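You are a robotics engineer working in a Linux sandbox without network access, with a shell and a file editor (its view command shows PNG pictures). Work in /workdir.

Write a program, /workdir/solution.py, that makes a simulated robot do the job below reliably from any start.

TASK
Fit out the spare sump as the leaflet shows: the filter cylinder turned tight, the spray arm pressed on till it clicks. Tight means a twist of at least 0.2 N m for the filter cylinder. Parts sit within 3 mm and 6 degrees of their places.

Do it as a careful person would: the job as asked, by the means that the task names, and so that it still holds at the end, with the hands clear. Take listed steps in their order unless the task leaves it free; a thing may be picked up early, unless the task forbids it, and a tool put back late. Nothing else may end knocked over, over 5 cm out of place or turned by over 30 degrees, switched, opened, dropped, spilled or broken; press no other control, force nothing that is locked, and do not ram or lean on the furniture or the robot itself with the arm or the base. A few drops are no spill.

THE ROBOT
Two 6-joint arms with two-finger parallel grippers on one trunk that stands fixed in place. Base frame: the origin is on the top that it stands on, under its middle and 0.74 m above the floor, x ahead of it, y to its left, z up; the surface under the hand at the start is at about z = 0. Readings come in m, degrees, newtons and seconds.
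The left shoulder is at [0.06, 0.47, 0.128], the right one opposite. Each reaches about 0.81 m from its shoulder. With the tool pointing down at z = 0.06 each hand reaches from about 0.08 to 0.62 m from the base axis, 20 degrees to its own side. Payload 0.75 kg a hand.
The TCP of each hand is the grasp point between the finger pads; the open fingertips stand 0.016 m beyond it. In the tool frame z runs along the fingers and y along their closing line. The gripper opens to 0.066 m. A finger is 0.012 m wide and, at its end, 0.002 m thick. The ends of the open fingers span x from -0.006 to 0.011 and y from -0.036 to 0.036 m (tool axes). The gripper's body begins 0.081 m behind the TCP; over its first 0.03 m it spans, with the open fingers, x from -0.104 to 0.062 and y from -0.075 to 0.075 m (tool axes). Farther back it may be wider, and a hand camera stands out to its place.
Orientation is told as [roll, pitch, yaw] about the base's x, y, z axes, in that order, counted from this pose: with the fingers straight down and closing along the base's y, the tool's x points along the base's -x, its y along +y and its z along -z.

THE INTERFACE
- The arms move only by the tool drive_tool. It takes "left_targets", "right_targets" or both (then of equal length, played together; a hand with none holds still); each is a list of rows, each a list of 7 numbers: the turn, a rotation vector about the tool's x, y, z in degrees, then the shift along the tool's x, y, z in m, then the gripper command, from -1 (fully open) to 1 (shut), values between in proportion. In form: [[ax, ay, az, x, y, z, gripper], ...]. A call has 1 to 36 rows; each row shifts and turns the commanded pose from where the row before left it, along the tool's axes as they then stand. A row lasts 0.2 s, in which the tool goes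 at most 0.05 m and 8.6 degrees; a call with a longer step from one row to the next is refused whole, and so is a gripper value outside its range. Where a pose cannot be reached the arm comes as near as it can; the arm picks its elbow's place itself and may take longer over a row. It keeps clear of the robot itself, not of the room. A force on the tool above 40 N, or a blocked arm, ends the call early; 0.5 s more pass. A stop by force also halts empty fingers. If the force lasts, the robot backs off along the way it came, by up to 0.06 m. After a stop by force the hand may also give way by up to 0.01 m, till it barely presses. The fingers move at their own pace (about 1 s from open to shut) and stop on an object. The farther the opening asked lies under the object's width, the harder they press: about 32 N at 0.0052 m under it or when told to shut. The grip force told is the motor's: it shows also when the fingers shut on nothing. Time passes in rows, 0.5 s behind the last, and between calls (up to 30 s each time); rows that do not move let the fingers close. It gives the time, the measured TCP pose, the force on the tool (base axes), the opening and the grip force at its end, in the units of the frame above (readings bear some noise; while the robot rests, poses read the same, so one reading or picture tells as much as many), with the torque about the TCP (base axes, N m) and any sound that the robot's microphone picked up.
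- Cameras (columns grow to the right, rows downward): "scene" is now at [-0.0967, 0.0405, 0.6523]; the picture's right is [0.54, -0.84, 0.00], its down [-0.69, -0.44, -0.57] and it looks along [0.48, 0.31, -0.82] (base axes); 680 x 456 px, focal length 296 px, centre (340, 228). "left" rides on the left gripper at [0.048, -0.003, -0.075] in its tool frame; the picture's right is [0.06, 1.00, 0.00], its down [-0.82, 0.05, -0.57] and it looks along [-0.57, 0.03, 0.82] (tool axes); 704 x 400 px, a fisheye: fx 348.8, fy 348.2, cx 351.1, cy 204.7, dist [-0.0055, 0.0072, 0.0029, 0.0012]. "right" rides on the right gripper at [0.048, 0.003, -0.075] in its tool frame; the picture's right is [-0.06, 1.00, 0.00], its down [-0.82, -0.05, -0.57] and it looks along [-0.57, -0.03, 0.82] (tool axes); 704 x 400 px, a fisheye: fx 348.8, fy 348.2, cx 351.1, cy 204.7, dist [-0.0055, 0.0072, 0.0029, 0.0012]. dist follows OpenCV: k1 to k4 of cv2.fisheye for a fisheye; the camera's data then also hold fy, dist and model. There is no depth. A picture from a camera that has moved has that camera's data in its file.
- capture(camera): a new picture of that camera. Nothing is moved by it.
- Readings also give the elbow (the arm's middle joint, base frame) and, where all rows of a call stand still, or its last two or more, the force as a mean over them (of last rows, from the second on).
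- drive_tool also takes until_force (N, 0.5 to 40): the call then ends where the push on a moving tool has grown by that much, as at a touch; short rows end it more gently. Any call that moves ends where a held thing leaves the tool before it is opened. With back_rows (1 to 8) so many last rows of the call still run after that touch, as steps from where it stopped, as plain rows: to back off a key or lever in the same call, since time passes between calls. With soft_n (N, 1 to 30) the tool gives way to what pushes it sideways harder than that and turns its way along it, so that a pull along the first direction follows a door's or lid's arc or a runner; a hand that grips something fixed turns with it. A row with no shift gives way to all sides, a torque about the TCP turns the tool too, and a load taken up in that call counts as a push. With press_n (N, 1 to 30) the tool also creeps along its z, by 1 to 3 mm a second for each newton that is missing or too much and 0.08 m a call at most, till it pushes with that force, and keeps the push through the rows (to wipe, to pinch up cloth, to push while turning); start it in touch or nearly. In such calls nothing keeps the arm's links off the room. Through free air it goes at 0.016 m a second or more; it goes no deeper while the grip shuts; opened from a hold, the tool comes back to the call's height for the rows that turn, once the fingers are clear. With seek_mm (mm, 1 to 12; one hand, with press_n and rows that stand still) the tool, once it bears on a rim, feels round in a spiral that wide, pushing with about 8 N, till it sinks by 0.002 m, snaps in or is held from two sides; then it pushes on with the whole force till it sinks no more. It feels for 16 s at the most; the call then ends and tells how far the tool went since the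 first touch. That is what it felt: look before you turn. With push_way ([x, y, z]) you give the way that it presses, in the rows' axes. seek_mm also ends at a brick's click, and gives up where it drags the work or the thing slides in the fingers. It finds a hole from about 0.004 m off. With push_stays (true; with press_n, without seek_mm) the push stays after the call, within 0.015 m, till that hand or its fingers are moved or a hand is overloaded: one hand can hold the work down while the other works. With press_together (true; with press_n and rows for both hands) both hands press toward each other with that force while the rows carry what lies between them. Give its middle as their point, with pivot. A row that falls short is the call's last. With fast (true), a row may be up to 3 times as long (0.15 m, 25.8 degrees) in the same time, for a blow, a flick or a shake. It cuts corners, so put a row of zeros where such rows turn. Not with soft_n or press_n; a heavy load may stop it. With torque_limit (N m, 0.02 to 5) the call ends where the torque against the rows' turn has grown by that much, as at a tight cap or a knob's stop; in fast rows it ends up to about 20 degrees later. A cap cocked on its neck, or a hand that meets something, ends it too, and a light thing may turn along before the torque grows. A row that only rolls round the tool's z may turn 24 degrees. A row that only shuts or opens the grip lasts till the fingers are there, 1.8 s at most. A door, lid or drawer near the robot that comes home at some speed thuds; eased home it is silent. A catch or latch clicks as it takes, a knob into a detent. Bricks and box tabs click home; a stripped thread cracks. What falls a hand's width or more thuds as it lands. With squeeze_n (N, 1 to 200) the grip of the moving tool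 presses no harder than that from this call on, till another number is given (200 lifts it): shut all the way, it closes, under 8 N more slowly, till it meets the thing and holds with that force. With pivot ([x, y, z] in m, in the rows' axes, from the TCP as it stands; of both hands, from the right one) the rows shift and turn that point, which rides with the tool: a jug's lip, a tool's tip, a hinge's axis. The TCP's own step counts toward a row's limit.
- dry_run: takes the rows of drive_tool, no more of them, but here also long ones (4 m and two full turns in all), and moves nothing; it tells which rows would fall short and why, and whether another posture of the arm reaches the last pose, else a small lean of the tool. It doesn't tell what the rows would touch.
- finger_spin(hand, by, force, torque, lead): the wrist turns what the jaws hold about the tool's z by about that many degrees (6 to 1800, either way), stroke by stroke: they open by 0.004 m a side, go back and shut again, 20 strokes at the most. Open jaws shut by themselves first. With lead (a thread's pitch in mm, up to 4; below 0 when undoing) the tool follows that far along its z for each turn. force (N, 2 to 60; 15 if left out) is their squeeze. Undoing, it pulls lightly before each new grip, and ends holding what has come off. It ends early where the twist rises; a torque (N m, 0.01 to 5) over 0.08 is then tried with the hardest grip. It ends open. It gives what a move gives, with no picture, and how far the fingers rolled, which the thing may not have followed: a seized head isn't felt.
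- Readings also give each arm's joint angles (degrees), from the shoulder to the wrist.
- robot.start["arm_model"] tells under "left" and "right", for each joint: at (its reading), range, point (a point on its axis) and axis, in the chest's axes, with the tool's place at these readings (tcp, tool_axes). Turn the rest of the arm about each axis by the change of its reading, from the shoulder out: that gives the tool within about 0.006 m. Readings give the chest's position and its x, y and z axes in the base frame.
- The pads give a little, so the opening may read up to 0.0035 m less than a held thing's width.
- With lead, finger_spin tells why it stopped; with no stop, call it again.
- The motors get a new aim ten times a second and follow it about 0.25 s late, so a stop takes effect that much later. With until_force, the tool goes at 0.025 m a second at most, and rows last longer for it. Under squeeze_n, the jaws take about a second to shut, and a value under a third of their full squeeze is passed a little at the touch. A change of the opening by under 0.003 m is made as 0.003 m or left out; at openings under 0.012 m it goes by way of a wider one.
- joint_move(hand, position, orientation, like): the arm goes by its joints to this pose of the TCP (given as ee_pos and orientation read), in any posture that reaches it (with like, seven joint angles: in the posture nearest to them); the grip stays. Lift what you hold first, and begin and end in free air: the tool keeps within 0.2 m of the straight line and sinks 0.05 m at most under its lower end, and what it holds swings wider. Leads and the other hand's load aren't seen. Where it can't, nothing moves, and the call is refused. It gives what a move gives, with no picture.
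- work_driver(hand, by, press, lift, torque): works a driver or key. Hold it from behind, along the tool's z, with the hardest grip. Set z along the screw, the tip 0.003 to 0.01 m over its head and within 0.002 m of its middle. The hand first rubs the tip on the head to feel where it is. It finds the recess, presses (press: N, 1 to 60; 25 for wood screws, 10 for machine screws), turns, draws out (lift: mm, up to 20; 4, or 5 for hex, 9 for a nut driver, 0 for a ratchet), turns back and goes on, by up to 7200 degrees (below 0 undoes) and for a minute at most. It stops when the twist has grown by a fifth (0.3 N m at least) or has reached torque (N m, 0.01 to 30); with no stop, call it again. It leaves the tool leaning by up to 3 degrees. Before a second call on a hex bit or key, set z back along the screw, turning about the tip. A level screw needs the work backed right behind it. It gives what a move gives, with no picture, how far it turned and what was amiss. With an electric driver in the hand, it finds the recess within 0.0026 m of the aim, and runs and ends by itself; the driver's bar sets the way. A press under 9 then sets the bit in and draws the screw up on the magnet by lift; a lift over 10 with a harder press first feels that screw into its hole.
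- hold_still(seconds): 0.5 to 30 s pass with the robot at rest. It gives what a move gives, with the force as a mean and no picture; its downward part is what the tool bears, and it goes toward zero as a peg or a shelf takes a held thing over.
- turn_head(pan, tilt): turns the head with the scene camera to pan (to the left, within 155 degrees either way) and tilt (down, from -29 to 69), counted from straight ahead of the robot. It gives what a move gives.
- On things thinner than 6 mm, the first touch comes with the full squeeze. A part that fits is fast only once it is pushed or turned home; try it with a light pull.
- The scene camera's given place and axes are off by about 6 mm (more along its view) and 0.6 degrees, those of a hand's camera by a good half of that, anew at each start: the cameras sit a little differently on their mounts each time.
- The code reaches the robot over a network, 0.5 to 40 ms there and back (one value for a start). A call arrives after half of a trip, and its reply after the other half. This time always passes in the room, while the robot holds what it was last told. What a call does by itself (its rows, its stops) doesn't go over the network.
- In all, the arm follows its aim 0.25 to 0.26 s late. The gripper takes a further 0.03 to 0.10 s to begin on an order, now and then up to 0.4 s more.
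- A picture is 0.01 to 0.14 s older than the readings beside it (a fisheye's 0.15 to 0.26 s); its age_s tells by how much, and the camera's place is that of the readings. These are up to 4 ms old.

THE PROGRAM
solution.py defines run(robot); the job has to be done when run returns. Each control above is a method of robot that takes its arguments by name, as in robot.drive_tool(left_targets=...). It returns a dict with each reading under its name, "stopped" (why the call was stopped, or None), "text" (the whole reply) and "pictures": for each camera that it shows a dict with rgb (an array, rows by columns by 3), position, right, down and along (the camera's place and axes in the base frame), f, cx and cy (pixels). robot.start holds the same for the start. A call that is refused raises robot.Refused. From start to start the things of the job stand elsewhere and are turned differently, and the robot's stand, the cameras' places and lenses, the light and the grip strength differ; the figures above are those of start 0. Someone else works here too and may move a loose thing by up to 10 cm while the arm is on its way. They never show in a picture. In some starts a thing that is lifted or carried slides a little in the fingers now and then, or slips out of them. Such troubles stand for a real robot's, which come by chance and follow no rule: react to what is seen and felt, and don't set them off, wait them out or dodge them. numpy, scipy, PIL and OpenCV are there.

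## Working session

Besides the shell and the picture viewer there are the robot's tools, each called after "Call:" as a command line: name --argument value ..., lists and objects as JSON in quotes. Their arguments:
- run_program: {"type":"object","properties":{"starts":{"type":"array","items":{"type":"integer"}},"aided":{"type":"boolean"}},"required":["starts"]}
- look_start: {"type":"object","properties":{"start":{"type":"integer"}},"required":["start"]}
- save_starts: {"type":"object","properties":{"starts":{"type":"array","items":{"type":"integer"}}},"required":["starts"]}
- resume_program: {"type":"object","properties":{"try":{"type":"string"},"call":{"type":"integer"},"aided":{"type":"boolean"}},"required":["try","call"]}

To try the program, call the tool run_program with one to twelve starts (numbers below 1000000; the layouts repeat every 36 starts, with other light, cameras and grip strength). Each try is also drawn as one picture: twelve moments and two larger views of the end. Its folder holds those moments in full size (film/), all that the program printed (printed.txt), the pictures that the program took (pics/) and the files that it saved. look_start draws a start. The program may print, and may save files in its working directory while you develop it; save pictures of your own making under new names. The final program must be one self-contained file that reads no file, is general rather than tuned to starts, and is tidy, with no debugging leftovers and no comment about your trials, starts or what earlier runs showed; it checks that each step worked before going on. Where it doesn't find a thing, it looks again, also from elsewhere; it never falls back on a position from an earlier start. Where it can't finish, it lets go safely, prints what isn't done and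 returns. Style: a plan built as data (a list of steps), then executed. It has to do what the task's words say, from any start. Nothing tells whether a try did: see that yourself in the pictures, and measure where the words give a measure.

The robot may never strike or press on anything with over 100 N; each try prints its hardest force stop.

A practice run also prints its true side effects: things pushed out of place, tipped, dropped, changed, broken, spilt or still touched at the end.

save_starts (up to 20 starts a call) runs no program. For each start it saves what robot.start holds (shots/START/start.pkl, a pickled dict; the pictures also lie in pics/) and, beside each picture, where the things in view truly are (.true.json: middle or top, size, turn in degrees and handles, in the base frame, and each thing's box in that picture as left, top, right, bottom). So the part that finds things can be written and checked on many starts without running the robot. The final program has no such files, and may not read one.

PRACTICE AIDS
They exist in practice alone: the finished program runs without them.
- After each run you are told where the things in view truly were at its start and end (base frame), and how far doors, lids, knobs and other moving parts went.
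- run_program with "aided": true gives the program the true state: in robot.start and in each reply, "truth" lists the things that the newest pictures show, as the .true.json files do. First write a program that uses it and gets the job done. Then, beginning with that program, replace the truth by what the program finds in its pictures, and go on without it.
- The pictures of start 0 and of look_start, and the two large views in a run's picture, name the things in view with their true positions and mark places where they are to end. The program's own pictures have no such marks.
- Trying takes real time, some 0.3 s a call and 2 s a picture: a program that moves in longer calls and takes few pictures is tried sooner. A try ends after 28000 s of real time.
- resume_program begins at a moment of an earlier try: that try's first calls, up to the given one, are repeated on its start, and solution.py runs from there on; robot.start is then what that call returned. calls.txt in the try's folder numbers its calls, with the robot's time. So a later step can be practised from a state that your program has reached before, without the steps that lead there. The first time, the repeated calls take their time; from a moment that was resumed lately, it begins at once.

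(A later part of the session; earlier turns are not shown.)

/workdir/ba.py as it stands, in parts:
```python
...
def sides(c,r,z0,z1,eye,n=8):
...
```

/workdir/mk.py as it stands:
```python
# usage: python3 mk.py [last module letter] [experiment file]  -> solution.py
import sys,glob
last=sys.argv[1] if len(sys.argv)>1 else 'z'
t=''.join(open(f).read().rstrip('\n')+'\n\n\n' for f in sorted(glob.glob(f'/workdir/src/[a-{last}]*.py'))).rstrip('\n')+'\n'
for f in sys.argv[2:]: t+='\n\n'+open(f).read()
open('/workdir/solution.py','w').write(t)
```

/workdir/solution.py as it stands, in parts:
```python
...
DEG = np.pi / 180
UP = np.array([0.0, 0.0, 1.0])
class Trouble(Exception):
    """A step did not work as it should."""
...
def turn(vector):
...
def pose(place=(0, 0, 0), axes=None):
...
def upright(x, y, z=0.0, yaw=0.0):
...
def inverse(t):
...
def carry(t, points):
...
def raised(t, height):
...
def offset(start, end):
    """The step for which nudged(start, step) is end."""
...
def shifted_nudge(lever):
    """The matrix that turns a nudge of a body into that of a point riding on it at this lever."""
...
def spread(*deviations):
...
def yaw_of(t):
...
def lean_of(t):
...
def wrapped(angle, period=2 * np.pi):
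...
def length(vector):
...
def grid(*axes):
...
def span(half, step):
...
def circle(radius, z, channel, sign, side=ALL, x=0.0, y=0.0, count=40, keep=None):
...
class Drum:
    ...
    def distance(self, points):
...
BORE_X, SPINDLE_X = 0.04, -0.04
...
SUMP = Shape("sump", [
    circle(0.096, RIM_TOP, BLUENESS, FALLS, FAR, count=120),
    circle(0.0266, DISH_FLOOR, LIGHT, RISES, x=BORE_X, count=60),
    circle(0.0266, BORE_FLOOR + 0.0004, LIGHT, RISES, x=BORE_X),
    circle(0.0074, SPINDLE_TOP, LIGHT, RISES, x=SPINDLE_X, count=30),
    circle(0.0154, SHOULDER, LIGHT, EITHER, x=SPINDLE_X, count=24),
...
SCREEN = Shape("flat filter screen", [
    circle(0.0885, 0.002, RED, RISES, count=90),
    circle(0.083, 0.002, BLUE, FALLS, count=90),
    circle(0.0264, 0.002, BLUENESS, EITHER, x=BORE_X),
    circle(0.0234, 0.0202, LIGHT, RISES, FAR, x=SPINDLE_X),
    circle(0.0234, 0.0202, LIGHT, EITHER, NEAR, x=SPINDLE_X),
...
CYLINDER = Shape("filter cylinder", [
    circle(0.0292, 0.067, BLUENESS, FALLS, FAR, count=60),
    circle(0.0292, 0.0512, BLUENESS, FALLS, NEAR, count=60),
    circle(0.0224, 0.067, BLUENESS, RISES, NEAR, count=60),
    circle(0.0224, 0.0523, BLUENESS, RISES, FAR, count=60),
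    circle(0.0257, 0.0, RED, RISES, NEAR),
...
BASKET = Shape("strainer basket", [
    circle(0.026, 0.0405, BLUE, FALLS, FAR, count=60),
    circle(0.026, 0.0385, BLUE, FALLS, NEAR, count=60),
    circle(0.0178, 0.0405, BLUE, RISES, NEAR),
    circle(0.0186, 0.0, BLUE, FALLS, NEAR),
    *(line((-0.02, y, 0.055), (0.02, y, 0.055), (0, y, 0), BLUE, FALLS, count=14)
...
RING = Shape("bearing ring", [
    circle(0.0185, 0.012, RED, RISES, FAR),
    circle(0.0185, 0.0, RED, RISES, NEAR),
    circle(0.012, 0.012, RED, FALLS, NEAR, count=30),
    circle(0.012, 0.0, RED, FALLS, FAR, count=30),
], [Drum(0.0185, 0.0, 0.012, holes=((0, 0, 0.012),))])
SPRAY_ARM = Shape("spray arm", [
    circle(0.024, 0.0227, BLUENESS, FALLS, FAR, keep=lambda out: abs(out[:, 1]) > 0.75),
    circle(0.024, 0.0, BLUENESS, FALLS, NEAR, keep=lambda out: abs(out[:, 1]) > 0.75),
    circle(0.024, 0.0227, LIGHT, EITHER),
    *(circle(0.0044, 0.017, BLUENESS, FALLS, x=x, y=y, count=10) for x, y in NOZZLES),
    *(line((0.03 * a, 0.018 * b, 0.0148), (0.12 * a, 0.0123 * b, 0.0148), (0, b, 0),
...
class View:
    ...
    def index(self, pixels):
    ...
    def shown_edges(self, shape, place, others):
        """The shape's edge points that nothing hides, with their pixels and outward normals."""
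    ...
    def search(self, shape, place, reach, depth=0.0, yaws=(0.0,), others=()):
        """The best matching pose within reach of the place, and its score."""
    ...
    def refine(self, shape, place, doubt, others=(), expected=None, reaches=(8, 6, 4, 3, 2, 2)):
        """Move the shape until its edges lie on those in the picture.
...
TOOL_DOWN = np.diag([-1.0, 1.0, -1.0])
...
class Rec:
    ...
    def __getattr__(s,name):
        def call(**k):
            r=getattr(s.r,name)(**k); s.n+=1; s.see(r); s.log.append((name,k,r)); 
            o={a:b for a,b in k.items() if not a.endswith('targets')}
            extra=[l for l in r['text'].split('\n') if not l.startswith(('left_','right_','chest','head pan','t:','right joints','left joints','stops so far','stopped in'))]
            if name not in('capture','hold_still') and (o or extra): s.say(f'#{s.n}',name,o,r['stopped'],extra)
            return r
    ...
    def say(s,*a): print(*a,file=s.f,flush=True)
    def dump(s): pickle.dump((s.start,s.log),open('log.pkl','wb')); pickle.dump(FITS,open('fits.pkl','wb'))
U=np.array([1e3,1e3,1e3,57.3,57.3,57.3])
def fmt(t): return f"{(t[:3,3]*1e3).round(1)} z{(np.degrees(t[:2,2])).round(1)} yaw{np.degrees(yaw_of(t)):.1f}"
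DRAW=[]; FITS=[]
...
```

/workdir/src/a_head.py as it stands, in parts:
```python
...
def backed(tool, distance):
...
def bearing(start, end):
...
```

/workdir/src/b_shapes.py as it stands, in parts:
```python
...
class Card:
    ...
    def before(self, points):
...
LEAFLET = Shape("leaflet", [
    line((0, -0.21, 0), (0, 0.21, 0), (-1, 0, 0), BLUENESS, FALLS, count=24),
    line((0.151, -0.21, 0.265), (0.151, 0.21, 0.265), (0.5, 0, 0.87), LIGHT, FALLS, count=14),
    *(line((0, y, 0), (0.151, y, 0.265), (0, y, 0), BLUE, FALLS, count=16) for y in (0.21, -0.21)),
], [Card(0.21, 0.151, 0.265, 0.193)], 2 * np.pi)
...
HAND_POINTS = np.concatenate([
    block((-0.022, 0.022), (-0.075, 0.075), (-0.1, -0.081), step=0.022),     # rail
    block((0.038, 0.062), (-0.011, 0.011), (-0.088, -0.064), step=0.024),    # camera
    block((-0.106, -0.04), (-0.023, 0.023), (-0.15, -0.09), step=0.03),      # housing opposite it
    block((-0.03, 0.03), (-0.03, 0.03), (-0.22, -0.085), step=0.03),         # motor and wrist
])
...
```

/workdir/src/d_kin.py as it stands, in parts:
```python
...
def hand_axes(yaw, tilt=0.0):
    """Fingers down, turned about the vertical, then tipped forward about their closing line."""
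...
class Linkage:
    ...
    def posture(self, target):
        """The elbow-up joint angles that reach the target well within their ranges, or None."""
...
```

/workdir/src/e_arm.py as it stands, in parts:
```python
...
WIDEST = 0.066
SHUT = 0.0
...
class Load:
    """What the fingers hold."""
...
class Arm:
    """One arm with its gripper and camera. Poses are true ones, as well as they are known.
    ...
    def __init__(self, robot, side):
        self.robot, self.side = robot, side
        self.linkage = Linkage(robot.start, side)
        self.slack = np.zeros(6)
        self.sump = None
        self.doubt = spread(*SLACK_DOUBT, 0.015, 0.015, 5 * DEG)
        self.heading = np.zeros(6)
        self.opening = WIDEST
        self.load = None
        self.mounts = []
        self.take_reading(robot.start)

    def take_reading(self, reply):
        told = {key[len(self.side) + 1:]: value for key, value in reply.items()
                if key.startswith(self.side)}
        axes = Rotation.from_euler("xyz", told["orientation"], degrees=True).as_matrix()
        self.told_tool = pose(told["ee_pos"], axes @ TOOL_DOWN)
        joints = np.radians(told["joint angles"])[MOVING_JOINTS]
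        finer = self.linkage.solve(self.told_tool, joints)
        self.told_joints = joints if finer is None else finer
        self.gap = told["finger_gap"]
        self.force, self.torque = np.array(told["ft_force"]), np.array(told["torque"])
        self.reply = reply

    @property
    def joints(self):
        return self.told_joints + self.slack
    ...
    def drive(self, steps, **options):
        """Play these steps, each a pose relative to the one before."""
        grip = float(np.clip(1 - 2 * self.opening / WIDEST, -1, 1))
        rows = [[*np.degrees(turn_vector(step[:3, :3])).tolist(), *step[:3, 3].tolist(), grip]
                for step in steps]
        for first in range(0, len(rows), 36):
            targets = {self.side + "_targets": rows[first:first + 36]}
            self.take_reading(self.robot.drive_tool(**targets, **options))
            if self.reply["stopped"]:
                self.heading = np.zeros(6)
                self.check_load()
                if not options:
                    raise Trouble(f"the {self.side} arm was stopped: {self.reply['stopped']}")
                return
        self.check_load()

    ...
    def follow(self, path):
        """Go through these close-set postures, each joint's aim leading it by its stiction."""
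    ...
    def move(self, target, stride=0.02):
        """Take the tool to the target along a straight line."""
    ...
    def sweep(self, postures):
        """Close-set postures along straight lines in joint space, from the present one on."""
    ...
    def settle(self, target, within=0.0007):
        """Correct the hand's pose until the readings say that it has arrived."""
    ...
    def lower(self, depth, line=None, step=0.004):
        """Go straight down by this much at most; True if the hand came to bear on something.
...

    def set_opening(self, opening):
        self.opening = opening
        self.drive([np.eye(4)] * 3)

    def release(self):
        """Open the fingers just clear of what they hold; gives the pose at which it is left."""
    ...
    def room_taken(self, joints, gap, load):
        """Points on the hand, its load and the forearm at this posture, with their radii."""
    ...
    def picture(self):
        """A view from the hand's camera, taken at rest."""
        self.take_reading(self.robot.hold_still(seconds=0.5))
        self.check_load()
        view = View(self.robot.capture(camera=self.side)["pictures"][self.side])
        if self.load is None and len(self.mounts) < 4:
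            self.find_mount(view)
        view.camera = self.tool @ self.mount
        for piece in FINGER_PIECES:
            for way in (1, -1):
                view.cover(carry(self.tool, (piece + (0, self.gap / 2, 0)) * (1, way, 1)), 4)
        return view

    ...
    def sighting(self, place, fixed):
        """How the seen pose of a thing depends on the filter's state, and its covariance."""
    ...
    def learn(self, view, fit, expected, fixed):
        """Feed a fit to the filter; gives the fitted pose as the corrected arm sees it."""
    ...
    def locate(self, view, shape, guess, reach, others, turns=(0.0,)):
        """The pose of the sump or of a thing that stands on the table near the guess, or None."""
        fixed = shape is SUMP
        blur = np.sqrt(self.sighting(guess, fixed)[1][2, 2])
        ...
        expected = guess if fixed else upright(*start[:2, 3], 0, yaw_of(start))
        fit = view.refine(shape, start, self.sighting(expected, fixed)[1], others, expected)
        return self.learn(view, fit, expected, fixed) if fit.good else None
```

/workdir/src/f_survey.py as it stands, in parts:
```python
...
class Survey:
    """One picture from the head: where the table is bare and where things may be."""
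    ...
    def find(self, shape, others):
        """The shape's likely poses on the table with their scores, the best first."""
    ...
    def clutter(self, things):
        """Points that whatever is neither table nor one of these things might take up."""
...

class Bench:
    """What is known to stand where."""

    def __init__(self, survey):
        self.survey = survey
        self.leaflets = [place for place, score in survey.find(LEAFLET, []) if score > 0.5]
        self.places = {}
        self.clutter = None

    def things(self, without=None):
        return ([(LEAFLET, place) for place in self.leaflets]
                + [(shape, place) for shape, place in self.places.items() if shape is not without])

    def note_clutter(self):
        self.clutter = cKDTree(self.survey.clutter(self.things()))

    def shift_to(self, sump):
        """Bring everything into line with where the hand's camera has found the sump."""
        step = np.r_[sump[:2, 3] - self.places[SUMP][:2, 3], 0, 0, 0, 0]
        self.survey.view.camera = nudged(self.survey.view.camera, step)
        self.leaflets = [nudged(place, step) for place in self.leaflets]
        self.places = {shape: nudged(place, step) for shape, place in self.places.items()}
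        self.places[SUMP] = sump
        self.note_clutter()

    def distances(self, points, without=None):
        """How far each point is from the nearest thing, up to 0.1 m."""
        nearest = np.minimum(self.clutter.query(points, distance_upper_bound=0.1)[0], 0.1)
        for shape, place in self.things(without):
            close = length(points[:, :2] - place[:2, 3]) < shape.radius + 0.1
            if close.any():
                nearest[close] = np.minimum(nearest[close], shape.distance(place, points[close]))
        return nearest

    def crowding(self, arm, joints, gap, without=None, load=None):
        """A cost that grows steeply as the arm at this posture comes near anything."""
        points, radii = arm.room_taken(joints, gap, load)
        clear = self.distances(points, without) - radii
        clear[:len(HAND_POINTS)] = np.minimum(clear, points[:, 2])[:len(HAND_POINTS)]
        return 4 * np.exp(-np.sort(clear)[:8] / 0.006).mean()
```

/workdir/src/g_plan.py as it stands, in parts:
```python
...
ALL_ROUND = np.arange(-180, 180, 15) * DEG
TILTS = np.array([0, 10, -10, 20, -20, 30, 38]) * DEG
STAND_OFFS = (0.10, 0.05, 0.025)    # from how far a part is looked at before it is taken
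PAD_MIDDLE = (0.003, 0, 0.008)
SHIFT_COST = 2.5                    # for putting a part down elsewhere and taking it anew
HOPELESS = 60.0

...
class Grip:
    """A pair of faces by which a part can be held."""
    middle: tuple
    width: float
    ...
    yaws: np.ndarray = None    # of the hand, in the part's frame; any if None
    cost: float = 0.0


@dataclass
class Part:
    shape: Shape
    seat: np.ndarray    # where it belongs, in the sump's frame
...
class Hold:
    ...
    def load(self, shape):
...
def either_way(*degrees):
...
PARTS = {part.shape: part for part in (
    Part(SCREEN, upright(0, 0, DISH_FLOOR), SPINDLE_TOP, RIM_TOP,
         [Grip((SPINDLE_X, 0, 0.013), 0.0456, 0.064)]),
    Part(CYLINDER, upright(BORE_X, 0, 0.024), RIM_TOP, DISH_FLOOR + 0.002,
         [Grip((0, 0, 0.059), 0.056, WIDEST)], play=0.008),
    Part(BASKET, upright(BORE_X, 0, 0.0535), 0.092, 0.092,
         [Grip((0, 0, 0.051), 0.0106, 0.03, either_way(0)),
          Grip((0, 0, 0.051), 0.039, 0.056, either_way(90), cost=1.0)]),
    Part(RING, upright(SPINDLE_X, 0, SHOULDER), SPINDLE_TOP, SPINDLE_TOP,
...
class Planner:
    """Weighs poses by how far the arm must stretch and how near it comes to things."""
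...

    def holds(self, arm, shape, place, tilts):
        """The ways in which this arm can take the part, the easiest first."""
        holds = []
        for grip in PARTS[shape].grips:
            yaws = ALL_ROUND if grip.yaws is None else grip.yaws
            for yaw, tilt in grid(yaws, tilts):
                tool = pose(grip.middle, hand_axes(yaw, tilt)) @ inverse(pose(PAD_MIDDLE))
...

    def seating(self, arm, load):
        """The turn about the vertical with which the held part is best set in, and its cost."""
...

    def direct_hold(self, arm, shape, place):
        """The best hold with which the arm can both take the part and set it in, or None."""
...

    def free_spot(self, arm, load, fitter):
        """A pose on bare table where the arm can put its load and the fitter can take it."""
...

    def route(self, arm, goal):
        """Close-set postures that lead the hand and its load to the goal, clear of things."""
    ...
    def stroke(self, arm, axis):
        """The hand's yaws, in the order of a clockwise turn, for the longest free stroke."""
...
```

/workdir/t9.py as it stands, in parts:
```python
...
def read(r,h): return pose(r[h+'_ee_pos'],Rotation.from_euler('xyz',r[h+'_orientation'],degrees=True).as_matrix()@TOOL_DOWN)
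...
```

```bash
cd /workdir && python3 - <<'E'
p='src/f_survey.py'; t=open(p).read()
t=t[:t.index('class Bench:')]+'''class Bench:
    """What is known to stand where, kept in line with what the working hand last saw."""

    def __init__(self):
        self.leaflets = []
        self.places = {}
        self.fitted = []
        self.empty_spots = []    # (shape, x and y in the survey) where a hand found nothing
        self.clutter = None
        self.shift = np.zeros(3)

    def things(self, without=None):
        return ([(LEAFLET, place) for place in self.leaflets]
                + [(shape, place) for shape, place in self.places.items() if shape is not without])

    def update(self, survey):
        """Find the leaflets, the sump and the loose parts in a picture from the head."""
        survey.view.camera[:3, 3] += self.shift
        self.leaflets = [place for place, score in survey.find(LEAFLET, []) if score > 0.5]
        self.places = {shape: place for shape, place in self.places.items()
                       if shape is SUMP or shape in self.fitted}
        for shape in (SUMP, SCREEN, SPRAY_ARM, CYLINDER, BASKET, RING):
            if shape not in self.places and (shape is SUMP or SUMP in self.places):
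                self.choose(shape, survey.find(shape, self.things()))
        self.clutter = cKDTree(survey.clutter(self.things()) - self.shift)

    def choose(self, shape, found):
        """Note the likeliest of these (pose, score) pairs, if any is likely at all."""
        def merit(place, score):
            far = 0.0 if shape is SUMP else length(place[:2, 3] - self.places[SUMP][:2, 3])
            tried = sum(length(place[:3, 3] - self.shift - spot) < 0.03
                        for other, spot in self.empty_spots if other is shape)
            return score - 0.5 * max(0.0, far - 0.3) - 0.15 * tried

        best = max(found, key=lambda item: merit(*item), default=None)
        if best is not None and merit(*best) > 0.55:
            self.places[shape] = best[0]

    def found_at(self, shape, place):
        """Note a pose that a hand saw. A small difference is the hand's, so all else goes along."""
        step = (place[:3, 3] - self.places[shape][:3, 3]) * (1, 1, 0)
        if shape is not SUMP:
            step *= min(1.0, 0.02 / (length(step) + 1e-9))
        self.shift = self.shift + step
        self.leaflets = [pose(step) @ leaflet for leaflet in self.leaflets]
        self.places = {other: pose(step) @ before for other, before in self.places.items()}
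        self.places[shape] = place

    def missed_at(self, shape):
        self.empty_spots.append((shape, self.places.pop(shape)[:3, 3] - self.shift))

    def distances(self, points, without=None):
        """How far each point is from the nearest thing, up to 0.1 m."""
        nearest = np.minimum(self.clutter.query(points - self.shift, distance_upper_bound=0.1)[0], 0.1)
        for shape, place in self.things(without):
            close = length(points[:, :2] - place[:2, 3]) < shape.radius + 0.1
            if close.any():
                nearest[close] = np.minimum(nearest[close], shape.distance(place, points[close]))
        return nearest

    def crowding(self, arm, joints, gap, without=None, load=None):
        """A cost that grows steeply as the arm at this posture comes near anything."""
        points, radii = arm.room_taken(joints, gap, load)
        clear = self.distances(points, without) - radii
        clear[:len(HAND_POINTS)] = np.minimum(clear, points[:, 2])[:len(HAND_POINTS)]
        return 4 * np.exp(-np.sort(clear)[:8] / 0.006).mean()
'''
open(p,'w').write(t)
p='src/g_plan.py'; t=open(p).read()
t=t.replace("TILTS = np.array([0, 10, -10, 20, -20, 30, 38]) * DEG","TILTS = np.array([0, 6, -6, 12, -12, 20, -20, 30, 38]) * DEG")
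t=t.replace("""    cost: float = 0.0


@dataclass
class Part:""","""    cost: float = 0.0
    sets_in: bool = True       # whether the part can go into its seat in this grip


@dataclass
class Part:""")
t=t.replace("either_way(90), cost=1.0)]),","either_way(90), cost=1.0),\n          Grip((0, 0, 0.0395), 0.051, WIDEST, cost=1.5, sets_in=False)]),")
t=t.replace("""    def holds(self, arm, shape, place, tilts):
        \"\"\"The ways in which this arm can take the part, the easiest first.\"\"\"
        holds = []
        for grip in PARTS[shape].grips:
            yaws = ALL_ROUND if grip.yaws is None else grip.yaws
            for yaw, tilt in grid(yaws, tilts):""","""    def holds(self, arm, shape):
        \"\"\"The ways in which this arm can take the part, the easiest first.\"\"\"
        place, holds = self.bench.places[shape], []
        for grip in PARTS[shape].grips:
            yaws = ALL_ROUND if grip.yaws is None else grip.yaws
            for yaw, tilt in grid(yaws, TILTS):""")
a=t.index('    def direct_hold'); b=t.index('    def route')
t=t[:a]+'''    def choose_hold(self, shape, fitter, arms):
        """How to take the part, and whether it can go to its seat in that hold."""
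        holds = self.holds(fitter, shape)
        best, least = None, HOPELESS
        for hold in holds:
            if hold.cost < least and hold.grip.sets_in and lean_of(hold.tool @ pose(axes=TOOL_DOWN)) < STEEP:
                cost = hold.cost + self.seating(fitter, hold.load(shape))[1] / 2
                if cost < least:
                    best, least = hold, cost
        if least > SHIFT_COST:
            holds += [hold for arm in arms if arm is not fitter for hold in self.holds(arm, shape)]
            if not holds:
                raise Trouble(f"neither hand can get at the {shape.name}")
            easiest = min(holds, key=lambda hold: hold.cost)
            if easiest.cost + SHIFT_COST < least or best is None:
                return easiest, False
        return best, True

    def free_spot(self, arm, load, fitter):
        """A pose on bare table where the arm can put its load and the fitter can take it."""
        shape, now = load.shape, arm.tool @ load.place
        foot = np.concatenate([shape.corners * (share, share, 0) + UP * 0.01 for share in (1, 0.5)])
        spots = []
        for x, y, yaw in grid(np.arange(0.1, 0.5, 0.02), span(0.48, 0.02), ALL_ROUND[::2]):
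            place = upright(x, y, 0, yaw)
            tool = place @ inverse(load.place)
            far = [length(point[:2, 3] - hand.linkage.shoulder[:2])
                   for point, hand in ((backed(tool, WRIST_BEHIND), arm), (tool, fitter))]
            if 0.2 < min(far) and max(far) < 0.6:
                way = length(place[:2, 3] - now[:2, 3]) + 0.1 * abs(wrapped(yaw - yaw_of(now)))
                spots.append((place, 2 * way + (max(0.0, max(far) - 0.45) / 0.07) ** 2))
        best, least = None, HOPELESS
        for place, cost in sorted(spots, key=lambda spot: spot[1]):
            if cost < least:
                cost += 20 * np.exp(-self.bench.distances(carry(place, foot), shape).min() / 0.01)
            if cost < min(least, 10):
                tool = place @ inverse(load.place)
                cost += self.cost(arm, [tool, backed(tool, 0.06)], WIDEST, shape)
                if cost < least:
                    best, least = place, cost
        if best is None:
            raise Trouble(f"there is no free spot for the {shape.name}")
        return best

'''+t[b:]
t=t.replace("HOPELESS = 60.0","STEEP = 25 * DEG                    # a hand tilted this far doesn't set a part in\nHOPELESS = 60.0")
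open(p,'w').write(t)
p='src/e_arm.py'; t=open(p).read()
t=t.replace("""        fit = view.refine(shape, start, self.sighting(expected, fixed)[1], others, expected)
        return self.learn(view, fit, expected, fixed) if fit.good else None
""","""        fit = view.refine(shape, start, self.sighting(expected, fixed)[1], others, expected)
        if not fit.good:
            return None
        place = self.learn(view, fit, expected, fixed)
        if not shape.period:
            place = place @ upright(0, 0, 0, yaw_of(guess) - yaw_of(place))
        return place

    def measure_load(self, view, others):
        \"\"\"Where the load sits in the tool frame, as far as it can slide between flat pads.\"\"\"
        shape, tool = self.load.shape, self.tool
        expected = tool @ self.load.place
        to_base = shifted_nudge(expected[:3, 3] - tool[:3, 3]) @ np.kron(np.eye(2), tool[:3, :3])
        doubt = to_base @ spread(0.004, 0.0005, 0.004, 0.5 * DEG, 6 * DEG, DEG) @ to_base.T
        fit = max((view.refine(shape, start, doubt, others, expected)
                   for start in (expected, view.search(shape, expected, 0.008, 0.008, others=others)[0])),
                  key=lambda fit: fit.support)
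        return inverse(tool) @ fit.pose if fit.good else None
""")
t=t.replace("""        self.reply = reply

""","""        self.reply = reply
        self.heard_click |= "click" in reply["text"]

""").replace("""        self.mounts = []
""","""        self.mounts = []
        self.heard_click = False
""")
open(p,'w').write(t)
E
cat > src/h_job.py <<'E'
# ---------------------------------------------------------------- the job

PECKS = [np.zeros(2)] + [radius * np.array([np.cos(angle), np.sin(angle)])
                         for radius, count in ((0.0, 1), (0.0012, 6), (0.0024, 10))
                         for angle in np.arange(count) * 2 * np.pi / count]
THREAD_PITCH = 0.005
TIGHT = 0.5         # N m as read, which includes the thread's and the wrist's friction
HARDEST_PRESS = 34  # N


class Job:
    """The robot's skills. The fitter is the arm nearer to the sump; the other only hands on."""

    def __init__(self, robot):
        self.robot = robot
        self.arms = [Arm(robot, side) for side in ("left", "right")]
        self.bench = Bench()
        self.planner = Planner(self.bench)
        self.fitter = None

    # ---- getting about and looking

    def travel(self, arm, goal):
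        arm.follow(self.planner.route(arm, goal))

    def park(self, arm):
        """Take the hand up and aside, out of the head's view of the work."""
        outward = np.sign(arm.linkage.shoulder[1])
        goal = pose((0.26, outward * 0.54, 0.30), hand_axes(outward * 20 * DEG))
        if length(offset(arm.tool, goal)[:3]) < 0.04:
            return
        arm.opening = WIDEST
        if self.bench.clutter is None:
            arm.follow(arm.sweep([arm.linkage.posture(goal)]))
        else:
            self.travel(arm, goal)

    def look_round(self, shape):
        """Look at the bench from the head, from several sides if need be, till the shape shows."""
        for arm in self.arms:
            self.park(arm)
        for pan, tilt in ((0, 54), (25, 60), (-25, 60)):
            self.robot.turn_head(pan=pan, tilt=tilt)
            self.robot.hold_still(seconds=0.5)
            self.bench.update(Survey(self.robot.capture(camera="scene")["pictures"]["scene"]))
            if shape in self.bench.places:
                return
        raise Trouble(f"the {shape.name} is nowhere to be seen")

    def in_the_way(self, arm, shape):
        """What may hide the shape from the hand's camera."""
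        held = [] if arm.load is None else [(arm.load.shape, arm.tool @ arm.load.place)]
        return [(other, place) for other, place in self.bench.things(arm.load and arm.load.shape) + held
                if other is not shape]

    def see_sump(self, view, reach=0.004, turns=(0.0,)):
        arm = self.fitter
        self.bench.found_at(SUMP, arm.sump)
        seen = arm.locate(view, SUMP, arm.sump, reach, self.in_the_way(arm, SUMP), turns)
        self.bench.found_at(SUMP, arm.sump)
        return seen

    def get_bearings(self):
        """Find the sump, and calibrate the fitter's arm by looking at it from three sides."""
        self.bench.places.pop(SUMP, None)
        self.look_round(SUMP)
        sump = self.bench.places[SUMP]
        side = min(self.arms, key=lambda arm: length(arm.linkage.shoulder - sump[:3, 3]))
        arm = self.fitter = side
        arm.sump = sump
        ahead = bearing(arm.linkage.shoulder, sump[:3, 3])
        for aside, height, reach in ((0, 0.22, 0.04), (55, 0.2, 0.015), (-55, 0.19, 0.008)):
            yaw = ahead + aside * DEG
            self.travel(arm, upright(*arm.sump[:2, 3], height, yaw) @ pose((-0.04, 0, 0), TOOL_DOWN))
            if self.see_sump(arm.picture(), reach, span(8 * DEG * (not aside), 4 * DEG)) is None:
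                raise Trouble("the hand's camera doesn't show the sump")

    # ---- taking and putting down

    def sight(self, arm, shape, reach, turns=(0.0,)):
        """Find a loose part with the hand's camera."""
        guess = self.bench.places[shape]
        place = arm.locate(arm.picture(), shape, guess, reach, self.in_the_way(arm, shape), turns)
        if place is None:
            self.bench.missed_at(shape)
            raise Trouble(f"the {shape.name} isn't where it was")
        self.bench.found_at(shape, upright(*place[:2, 3], 0, yaw_of(place)))
        return place

    def approach(self, shape):
        """Bring a hand over the part; gives the hold and whether the part is set in with it."""
        for _ in range(3):
            expected = self.bench.places[shape]
            hold, direct = self.planner.choose_hold(shape, self.fitter, self.arms)
            for arm in self.arms:
                if arm is not hold.arm:
                    self.park(arm)
            hold.arm.opening = hold.grip.opening
            self.travel(hold.arm, backed(expected @ hold.tool, STAND_OFFS[0]))
            turns = {SCREEN: ALL_ROUND, BASKET: span(30 * DEG, 10 * DEG), SPRAY_ARM: span(6 * DEG, 2 * DEG)}
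            surprise = offset(expected, self.sight(hold.arm, shape, 0.035, turns.get(shape, [0.0])))
            if length(surprise[:2]) < 0.025 and abs(surprise[5]) < 10 * DEG:
                break
        return hold, direct

    def take(self, shape, hold):
        """Close in on the part, looking as the hand comes nearer, then grip and lift it."""
        arm, place = hold.arm, self.bench.places[shape]
        for stand_off in STAND_OFFS[1:]:
            arm.move(backed(place @ hold.tool, stand_off))
            place = self.sight(arm, shape, 0.008)
        grasp = place @ hold.tool
        arm.settle(backed(grasp, STAND_OFFS[-1]))
        arm.move(backed(grasp, 0.01), 0.006)
        arm.move(grasp, 0.004)
        arm.settle(grasp, 0.0015)
        arm.set_opening(SHUT)
        if abs(arm.gap - hold.grip.width) > 0.004:
            arm.set_opening(hold.grip.opening)
            arm.move(backed(arm.tool, 0.06))
            self.bench.places.pop(shape)
            raise Trouble(f"the fingers didn't close on the {shape.name}")
        place = arm.locate(arm.picture(), shape, place, 0.003, self.in_the_way(arm, shape))
        seen = hold.load(shape).place if place is None else inverse(arm.tool) @ place
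        centred = pose(-np.eye(3)[1] * carry(seen, hold.grip.middle)[1]) @ seen
        arm.load = Load(shape, centred, arm.gap)
        self.bench.places.pop(shape)
        arm.move(backed(arm.tool, 0.05), 0.01)

    def put_down(self, arm):
        """Stand the load on a free spot of the table and draw the hand back."""
        shape = arm.load.shape
        tool = self.planner.free_spot(arm, arm.load, self.fitter) @ inverse(arm.load.place)
        self.travel(arm, raised(tool, 0.04))
        arm.move(raised(tool, 0.012), 0.008)
        if not arm.lower(0.03, tool):
            raise Trouble(f"the {shape.name} doesn't come to stand")
        arm.move(raised(arm.tool, 0.002), 0.002)
        place = arm.release()
        self.bench.places[shape] = upright(*place[:2, 3], 0, yaw_of(place))
        arm.move(backed(arm.tool, 0.07), 0.01)

    def fetch(self, shape):
        """Get the part into the fitter's hand, by way of a free spot if it lies awkwardly."""
        if shape not in self.bench.places:
            self.look_round(shape)
        for _ in range(3):
            hold, direct = self.approach(shape)
            self.take(shape, hold)
            if direct:
                return
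            self.put_down(hold.arm)
        raise Trouble(f"the {shape.name} can't be taken as it must be held")

    # ---- fitting

    def watch_load(self, view):
        """Take up a slide of the load in the fingers."""
        arm = self.fitter
        seen = arm.measure_load(view, self.in_the_way(arm, arm.load.shape))
        if seen is not None:
            slide = offset(arm.load.place, seen)
            if length(slide[:3]) > 0.0015 or abs(slide[4]) > 2.5 * DEG:
                arm.load.place = seen

    def set_in(self):
        """Lower the held part into its seat, feeling round for the way in if it catches."""
        arm, part = self.fitter, PARTS[self.fitter.load.shape]
        self.bench.found_at(SUMP, arm.sump)
        seat = part.seat @ upright(0, 0, 0, self.planner.seating(arm, arm.load)[0])
        sump = arm.sump

        def tool_at(height):
            return raised(sump @ seat, height - seat[2, 3]) @ inverse(arm.load.place)

        self.travel(arm, tool_at(part.clear + 0.025))
        for height in (0.012, 0.004):
            view = arm.picture()
            self.watch_load(view)
            seen = self.see_sump(view)
            sump = arm.sump if seen is None else seen
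            arm.move(tool_at(part.clear + height), 0.006)
        height = part.clear
        for aside in PECKS:
            line = pose((*aside, 0)) @ tool_at(height + 0.004)
            arm.settle(line)
            if not arm.lower(height - part.mouth + 0.006, line):
                arm.lower(part.mouth - seat[2, 3] + 0.008)
            height = (inverse(sump) @ arm.tool @ arm.load.place)[2, 3]
            if height < seat[2, 3] + part.play:
                arm.move(raised(arm.tool, 0.002), 0.002)
                return
            height = max(height, part.mouth)
            arm.move(raised(arm.tool, tool_at(height + 0.006)[2, 3] - arm.tool[2, 3]), 0.004)
        arm.move(tool_at(part.clear + 0.025), 0.006)
        raise Trouble(f"the {part.shape.name} doesn't go in")

    def inspect(self, shape):
        """The pose of a fitted part in the sump's frame, as the hand's camera shows it, or None."""
        arm = self.fitter
        view = arm.picture()
        sump = self.see_sump(view)
        sump = arm.sump if sump is None else sump
        expected, others = self.bench.places[shape], self.in_the_way(arm, shape)
        start, _ = view.search(shape, expected, 0.003, 0.006, others=others)
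        fit = view.refine(shape, start, spread(0.001, 0.001, 0.004, 2 * DEG, 2 * DEG, 5 * DEG), others, expected)
        return inverse(sump) @ fit.pose if fit.good else None

    def fit(self, shape):
        """Fetch a part, set it in, let go and see that it sits."""
        arm, part = self.fitter, PARTS[shape]
        self.fetch(shape)
        self.set_in()
        left = inverse(arm.sump) @ arm.release()
        self.bench.places[shape] = arm.sump @ upright(*part.seat[:2, 3], left[2, 3], yaw_of(left))
        self.bench.fitted.append(shape)
        arm.move(backed(arm.tool, 0.065), 0.008)
        arm.opening = WIDEST
        self.inspect(shape)

    def tighten(self):
        """Turn the cylinder clockwise, stroke by stroke, until the twist has risen."""
        arm, grip = self.fitter, PARTS[CYLINDER].grips[0]
        height = self.bench.places[CYLINDER][2, 3] + grip.middle[2] + PAD_MIDDLE[2]
        axis = arm.sump @ upright(BORE_X, 0, height)
        yaws = self.planner.stroke(arm, axis)

        def tool_at(yaw):
            return axis @ pose(axes=hand_axes(yaw)) @ pose((-0.001, 0, 0))

        self.travel(arm, raised(tool_at(yaws[0]), 0.04))
        seen = self.see_sump(arm.picture())
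        axis = (arm.sump if seen is None else seen) @ upright(BORE_X, 0, height)
        arm.settle(raised(tool_at(yaws[0]), 0.015))
        arm.move(tool_at(yaws[0]), 0.005)
        notch = pose((0, 0, THREAD_PITCH / 240), turn(UP * 1.5 * DEG))
        for _ in range(8):
            arm.settle(tool_at(yaws[0]))
            arm.set_opening(SHUT)
            if abs(arm.gap - grip.width) > 0.004:
                raise Trouble("the fingers didn't close on the filter cylinder")
            arm.drive([notch @ notch] * (5 * len(yaws) - 5), torque_limit=0.25)
            for _ in range(30 if arm.reply["stopped"] else 0):
                if arm.torque[2] < TIGHT:
                    arm.drive([notch])
            tight = arm.torque[2] > TIGHT
            arm.drive([inverse(notch)] * tight)
            arm.set_opening(WIDEST)
            if tight:
                self.bench.places[CYLINDER] = arm.sump @ PARTS[CYLINDER].seat
                arm.move(raised(arm.tool, 0.06), 0.008)
                self.inspect(CYLINDER)
                return
            axis = raised(axis, -THREAD_PITCH * len(yaws) / 24 * (axis[2, 3] > height - 0.003))
            arm.move(tool_at(yaws[0]), 0.02)
        raise Trouble("the filter cylinder doesn't get tight")

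    def press_home(self):
        """Press on the spray arm's hub with shut fingers until it clicks."""
        arm = self.fitter
        top = self.bench.places[SPRAY_ARM] @ pose((0, 0, 0.026))
        tools = [top @ pose(axes=hand_axes(yaw)) @ pose((-0.0035, 0, -0.016)) for yaw in ALL_ROUND]
        tool = min(tools, key=lambda tool: self.planner.cost(arm, [tool], SHUT, SPRAY_ARM)
                   + 0.1 * length(offset(arm.tool, tool)[3:]))
        arm.opening = SHUT
        self.travel(arm, raised(tool, 0.03))
        arm.settle(raised(tool, 0.008))
        arm.lower(0.025, tool)
        while not arm.heard_click and arm.force[2] < HARDEST_PRESS:
            arm.move(raised(arm.tool, -0.001), 0.001)
        arm.opening = WIDEST
        arm.move(raised(arm.tool, 0.05), 0.008)
        self.inspect(SPRAY_ARM)

    def clear_hands(self):
        for arm in self.arms:
            self.park(arm)

    def recover(self):
        """After a trouble: put down what is held and lift the hands off the work."""
        for arm in self.arms:
            if arm.load is not None:
                self.put_down(arm)


@dataclass
class Step:
    what: str
    skill: Callable
    arguments: tuple = ()


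PLAN = [
    Step("find the sump", Job.get_bearings),
    Step("lay the flat filter screen into the sump", Job.fit, (SCREEN,)),
    Step("set the filter cylinder into the bore", Job.fit, (CYLINDER,)),
    Step("turn the filter cylinder tight", Job.tighten),
    Step("set the strainer basket into the cylinder", Job.fit, (BASKET,)),
    Step("put the bearing ring over the spindle", Job.fit, (RING,)),
    Step("put the spray arm on the spindle", Job.fit, (SPRAY_ARM,)),
    Step("press the spray arm on till it clicks", Job.press_home),
    Step("take the hands clear", Job.clear_hands),
]
ATTEMPTS = 5


def carry_out(job, step):
    for _ in range(ATTEMPTS):
        try:
            step.skill(job, *step.arguments)
            return True
        except Trouble as trouble:
            print(f"Trouble as I try to {step.what}: {trouble}.")
            job.recover()
    return False


def run(robot):
    job = Job(robot)
    for number, step in enumerate(PLAN):
        if not carry_out(job, step):
            print("Not done: " + "; ".join(rest.what for rest in PLAN[number:]) + ".")
            return
    print("The sump is fitted out.")
E
cat > exp/trace.py <<'E'
import pickle, traceback, time, functools
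np.set_printoptions(linewidth=200,suppress=True)
LOG=open('log.txt','w'); FITS=[]; NPIC=[0]; CALLS=[0]; TRUTH={}
def say(*a): print(*a,file=LOG,flush=True)
U=np.array([1e3,1e3,1e3,57.3,57.3,57.3])
def fmt(t): return 'None' if t is None else f"{(t[:3,3]*1e3).round(1)} z{(np.degrees(t[:2,2])).round(1)} yaw{np.degrees(yaw_of(t)):.1f}"
class Rec:
    def __init__(s,robot): s.r=robot; s.start=robot.start; s.Refused=robot.Refused; s.k=0
    def __getattr__(s,name):
        def call(**k):
            r=getattr(s.r,name)(**k); CALLS[0]+=1
            for t in r.get('truth') or []:
                if isinstance(t,dict) and 'name' in t: TRUTH[t['name'].replace('short ','')]=(CALLS[0],t['centre'],t['yaw'],t['tilt'])
            extra=[l for l in r['text'].split('\n') if l and not l.startswith(('left_','right_','chest','head pan','t:','right joints','left joints','stops so far','stopped in'))]
            if name=='drive_tool' and (extra or r['stopped']): say(f'  #{CALLS[0]}',r['stopped'],extra)
            if name=='capture' and k['camera']=='scene': s.k+=1; pickle.dump(r['pictures']['scene'],open(f'scene{s.k}.pkl','wb'))
            return r
        return call
def draw(view,shape,place,others,tag):
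    FITS.append((tag,view.rgb.astype(np.uint8),view.camera,view.focal,view.centre,view.fisheye,np.packbits(view.usable),[(shape.name,place,[(o.name,p) for o,p in others])]))
    im=np.clip((view.rgb[:,:,::-1]/255.)**.75*255,0,255).astype(np.uint8).copy()
    im[~view.usable]=(im[~view.usable]*.7+(40,0,0)).astype(np.uint8)
    e,px,n=view.shown_edges(shape,place,others)
    for u,v in px[view.usable[view.index(px)]]: cv2.circle(im,(int(u*4),int(v*4)),4,(0,255,0),-1,cv2.LINE_AA,2)
    cv2.putText(im,f"{NPIC[0]} {tag}",(5,20),0,0.7,(0,255,255),2); cv2.imwrite(f'd{NPIC[0]:03d}.jpg',im); NPIC[0]+=1
def wrap(cls,name,after=None,before=None):
    f=getattr(cls,name)
    @functools.wraps(f)
    def g(*a,**k):
        c=before(*a,**k) if before else None
        r=f(*a,**k)
        if after: after(r,c,*a,**k)
        return r
    setattr(cls,name,g)
    for s in PLAN:
        if s.skill is f: s.skill=g
def tr(sh):
    t=TRUTH.get(sh.name); return '' if t is None or t[0]<CALLS[0]-1 else f' T{t[1:]}'
def _refine(r,c,v,shape,place,doubt,others=(),expected=None,**k):
    if shape.name!='fingers': draw(v,shape,r.pose,others,f'{shape.name} {r.support:.2f}')
    say(f'    d{NPIC[0]-1} #{CALLS[0]} {shape.name[-8:]} {r.support:.2f} n{r.count}',(offset(place if expected is None else expected,r.pose)*U).round(1),tr(shape))
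wrap(View,'refine',_refine)
wrap(Arm,'learn',lambda r,c,a,*x,**k: say('      ->',fmt(r),'slack',np.degrees(a.slack).round(1)))
wrap(Arm,'measure_load',lambda r,c,a,*x: say('    load slide',None if r is None else (offset(a.load.place,r)*U).round(1),'gap',a.gap))
wrap(Arm,'lower',lambda r,c,a,d,line=None,**k: say(f'   #{CALLS[0]} lower {d*1e3:.0f} from {c*1e3:.1f}',r,fmt(a.tool),'F',a.force,'' if line is None else (offset(line,a.tool)*U).round(1)[:2],'' if a.load is None else f'foot {(a.tool@a.load.place)[2,3]*1e3:.1f}',tr(a.load.shape) if a.load else ''),lambda a,*x,**k:a.tool[2,3])
wrap(Arm,'settle',lambda r,c,a,t,*x: say(f'   #{CALLS[0]} settle({CALLS[0]-c})',(offset(t,a.tool)*U).round(1)),lambda *a:CALLS[0])
wrap(Arm,'set_opening',lambda r,c,a,o: say(f'   #{CALLS[0]} open',o,a.gap,'F',a.force,a.torque,fmt(a.tool)))
def _hold(r,c,p,sh,*a):
    h=r[0]; T=p.bench.places[sh]@h.tool; say(f' #{CALLS[0]} HOLD {sh.name} {h.arm.side} direct={r[1]} w{h.grip.width} z{h.grip.middle[2]} yaw{np.degrees(wrapped(np.arctan2(T[1,1],T[0,1])-np.pi/2)):.0f} tilt{-np.degrees(np.arcsin(T[2,0])):.0f} cost{h.cost:.1f} at',fmt(p.bench.places[sh]))
wrap(Planner,'choose_hold',_hold)
wrap(Planner,'free_spot',lambda r,*a: say(' SPOT',fmt(r)))
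wrap(Planner,'stroke',lambda r,*a: say(' STROKE',np.degrees(r).round()))
wrap(Planner,'route',lambda r,c,p,a,g: say(f'  #{CALLS[0]} route {a.side} n{len(r)} to',(g[:3,3]*1e3).round(),'worst %.1f'%max(p.bench.crowding(a,j,max(a.gap,a.opening),a.load and a.load.shape,a.load) for j in r)))
wrap(Bench,'update',lambda r,c,b,s: say(f' #{CALLS[0]} SURVEY',[(sh.name.split()[-1][:4],*(p[:2,3]*1e3).round().astype(int).tolist(),int(np.degrees(yaw_of(p)))) for sh,p in b.things()]))
wrap(Job,'inspect',lambda r,c,j,sh: say('  INSPECT',sh.name,fmt(r)))
def _drive(r,c,a,steps,**o):
    if VERBOSE[0] or o: say(f'    #{CALLS[0]} drive {len(steps)}',fmt(a.tool),'F',a.force,a.torque)
VERBOSE=[False]; wrap(Arm,'drive',_drive)
for n in ('tighten','press_home'): wrap(Job,n,lambda *a: VERBOSE.__setitem__(0,False),lambda *a: VERBOSE.__setitem__(0,True))
for n in ('get_bearings','fit','tighten','press_home','put_down','set_in','recover','take'):
    wrap(Job,n,None,lambda j,*a,n=n: say(f'== #{CALLS[0]} {time.process_time():.0f}s {n}',*[x.name for x in a if isinstance(x,Shape)]))
_print=print
def print(*a,**k):
    if 'file' not in k: _print('!!',*a,file=LOG,flush=True)
    _print(*a,**k)
_run=run
def run(robot):
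    try: _run(Rec(robot))
    except Exception: say(traceback.format_exc()); raise
    finally: pickle.dump(FITS,open('fits.pkl','wb'))
E
python3 mk.py z exp/trace.py && python3 -c "import ast;ast.parse(open('solution.py').read())"; rm -f log.txt
```

```text
(no output)
```

Call:
run_program --starts '[2]' --aided true

```text
start 2: the program crashed; ended at 305 s after 197 calls; force stops 1, the hardest at 43 N; side effects: sump cylinder is still touched; picture: runs/018_start2/film.png
truly, at the start (base frame, m): flat filter screen middle [0.289, 0.066, 0.011], turned 171.0 degrees; bearing ring middle [0.275, -0.395, 0.006], turned -15.0 degrees; strainer basket middle [0.365, -0.492, 0.028], turned -73.0 degrees; short spray arm middle [0.36, -0.323, 0.013], turned -1.0 degrees; filter cylinder middle [0.45, -0.415, 0.034], turned -75.0 degrees; thumb nut middle [0.26, -0.651, 0.124], turned -90.0 degrees; leaflet middle [0.618, 0.525, 0.133], turned -90.0 degrees; scrap tray middle [0.26, -0.537, 0.013], turned -92.0 degrees; chrome cover middle [0.385, 0.31, 0.011], turned 90.0 degrees; stem cap middle [0.24, 0.465, 0.008], turned 90.0 degrees; chrome cover middle [0.465, 0.307, 0.011], turned 90.0 degrees; pump housing middle [0.247, -0.705, 0.111], turned -90.0 degrees; chrome cover middle [0.305, 0.307, 0.011], turned 90.0 degrees; thumb nut middle [0.26, -0.759, 0.124], turned -90.0 degrees; blue handwheel middle [0.406, 0.222, 0.008], turned -90.0 degrees; green handwheel middle [0.32, 0.222, 0.008], turned -56.0 degrees
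truly, at the end (base frame, m): flat filter screen middle [0.32, -0.165, 0.083], turned -89.0 degrees; bearing ring middle [0.275, -0.395, 0.006], turned -15.0 degrees; strainer basket middle [0.365, -0.492, 0.028], turned -73.0 degrees; short spray arm middle [0.36, -0.323, 0.013], turned -1.0 degrees; filter cylinder middle [0.32, -0.205, 0.059], turned 31.0 degrees; leaflet middle [0.619, -0.165, 0.133], turned -90.0 degrees; stem cap middle [0.24, 0.465, 0.008], turned 90.0 degrees; scrap tray middle [0.26, -0.537, 0.013], turned -92.0 degrees; chrome cover middle [0.305, 0.307, 0.011], turned 90.0 degrees; chrome cover middle [0.385, 0.31, 0.011], turned 90.0 degrees; leaflet middle [0.618, 0.525, 0.133], turned -90.0 degrees; chrome cover middle [0.465, 0.307, 0.011], turned 90.0 degrees; green handwheel middle [0.32, 0.222, 0.008], turned -56.0 degrees; blue handwheel middle [0.406, 0.222, 0.008], turned -90.0 degrees
Trouble as I try to lay the flat filter screen into the sump: the right arm was stopped: stopped in row 4 (right hand): the force on the tool passed its limit at 43 N (the readings are from after the stop); the commanded pose is now the measured one.
Trouble as I try to lay the flat filter screen into the sump: the right arm was stopped: stopped in row 11 (right hand): the arm was blocked; the commanded pose is now the measured one.
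Traceback (most recent call last):
  File "solution.py", line 1575, in run
    try: _run(Rec(robot))
         ~~~~^^^^^^^^^^^^
  File "solution.py", line 1502, in run
    if not carry_out(job, step):
           ~~~~~~~~~^^^^^^^^^^^
  File "solution.py", line 1491, in carry_out
    step.skill(job, *step.arguments)
    ~~~~~~~~~~^^^^^^^^^^^^^^^^^^^^^^
  File "solution.py", line 1538, in g
    r=f(*a,**k)
  File "solution.py", line 1538, in g
    r=f(*a,**k)
  File "solution.py", line 1428, in tighten
    arm.drive([inverse(notch)] * tight)
              ~~~~~~~~~~~~~~~~~^~~~~~~
TypeError: can't multiply sequence by non-int of type 'numpy.bool'
```

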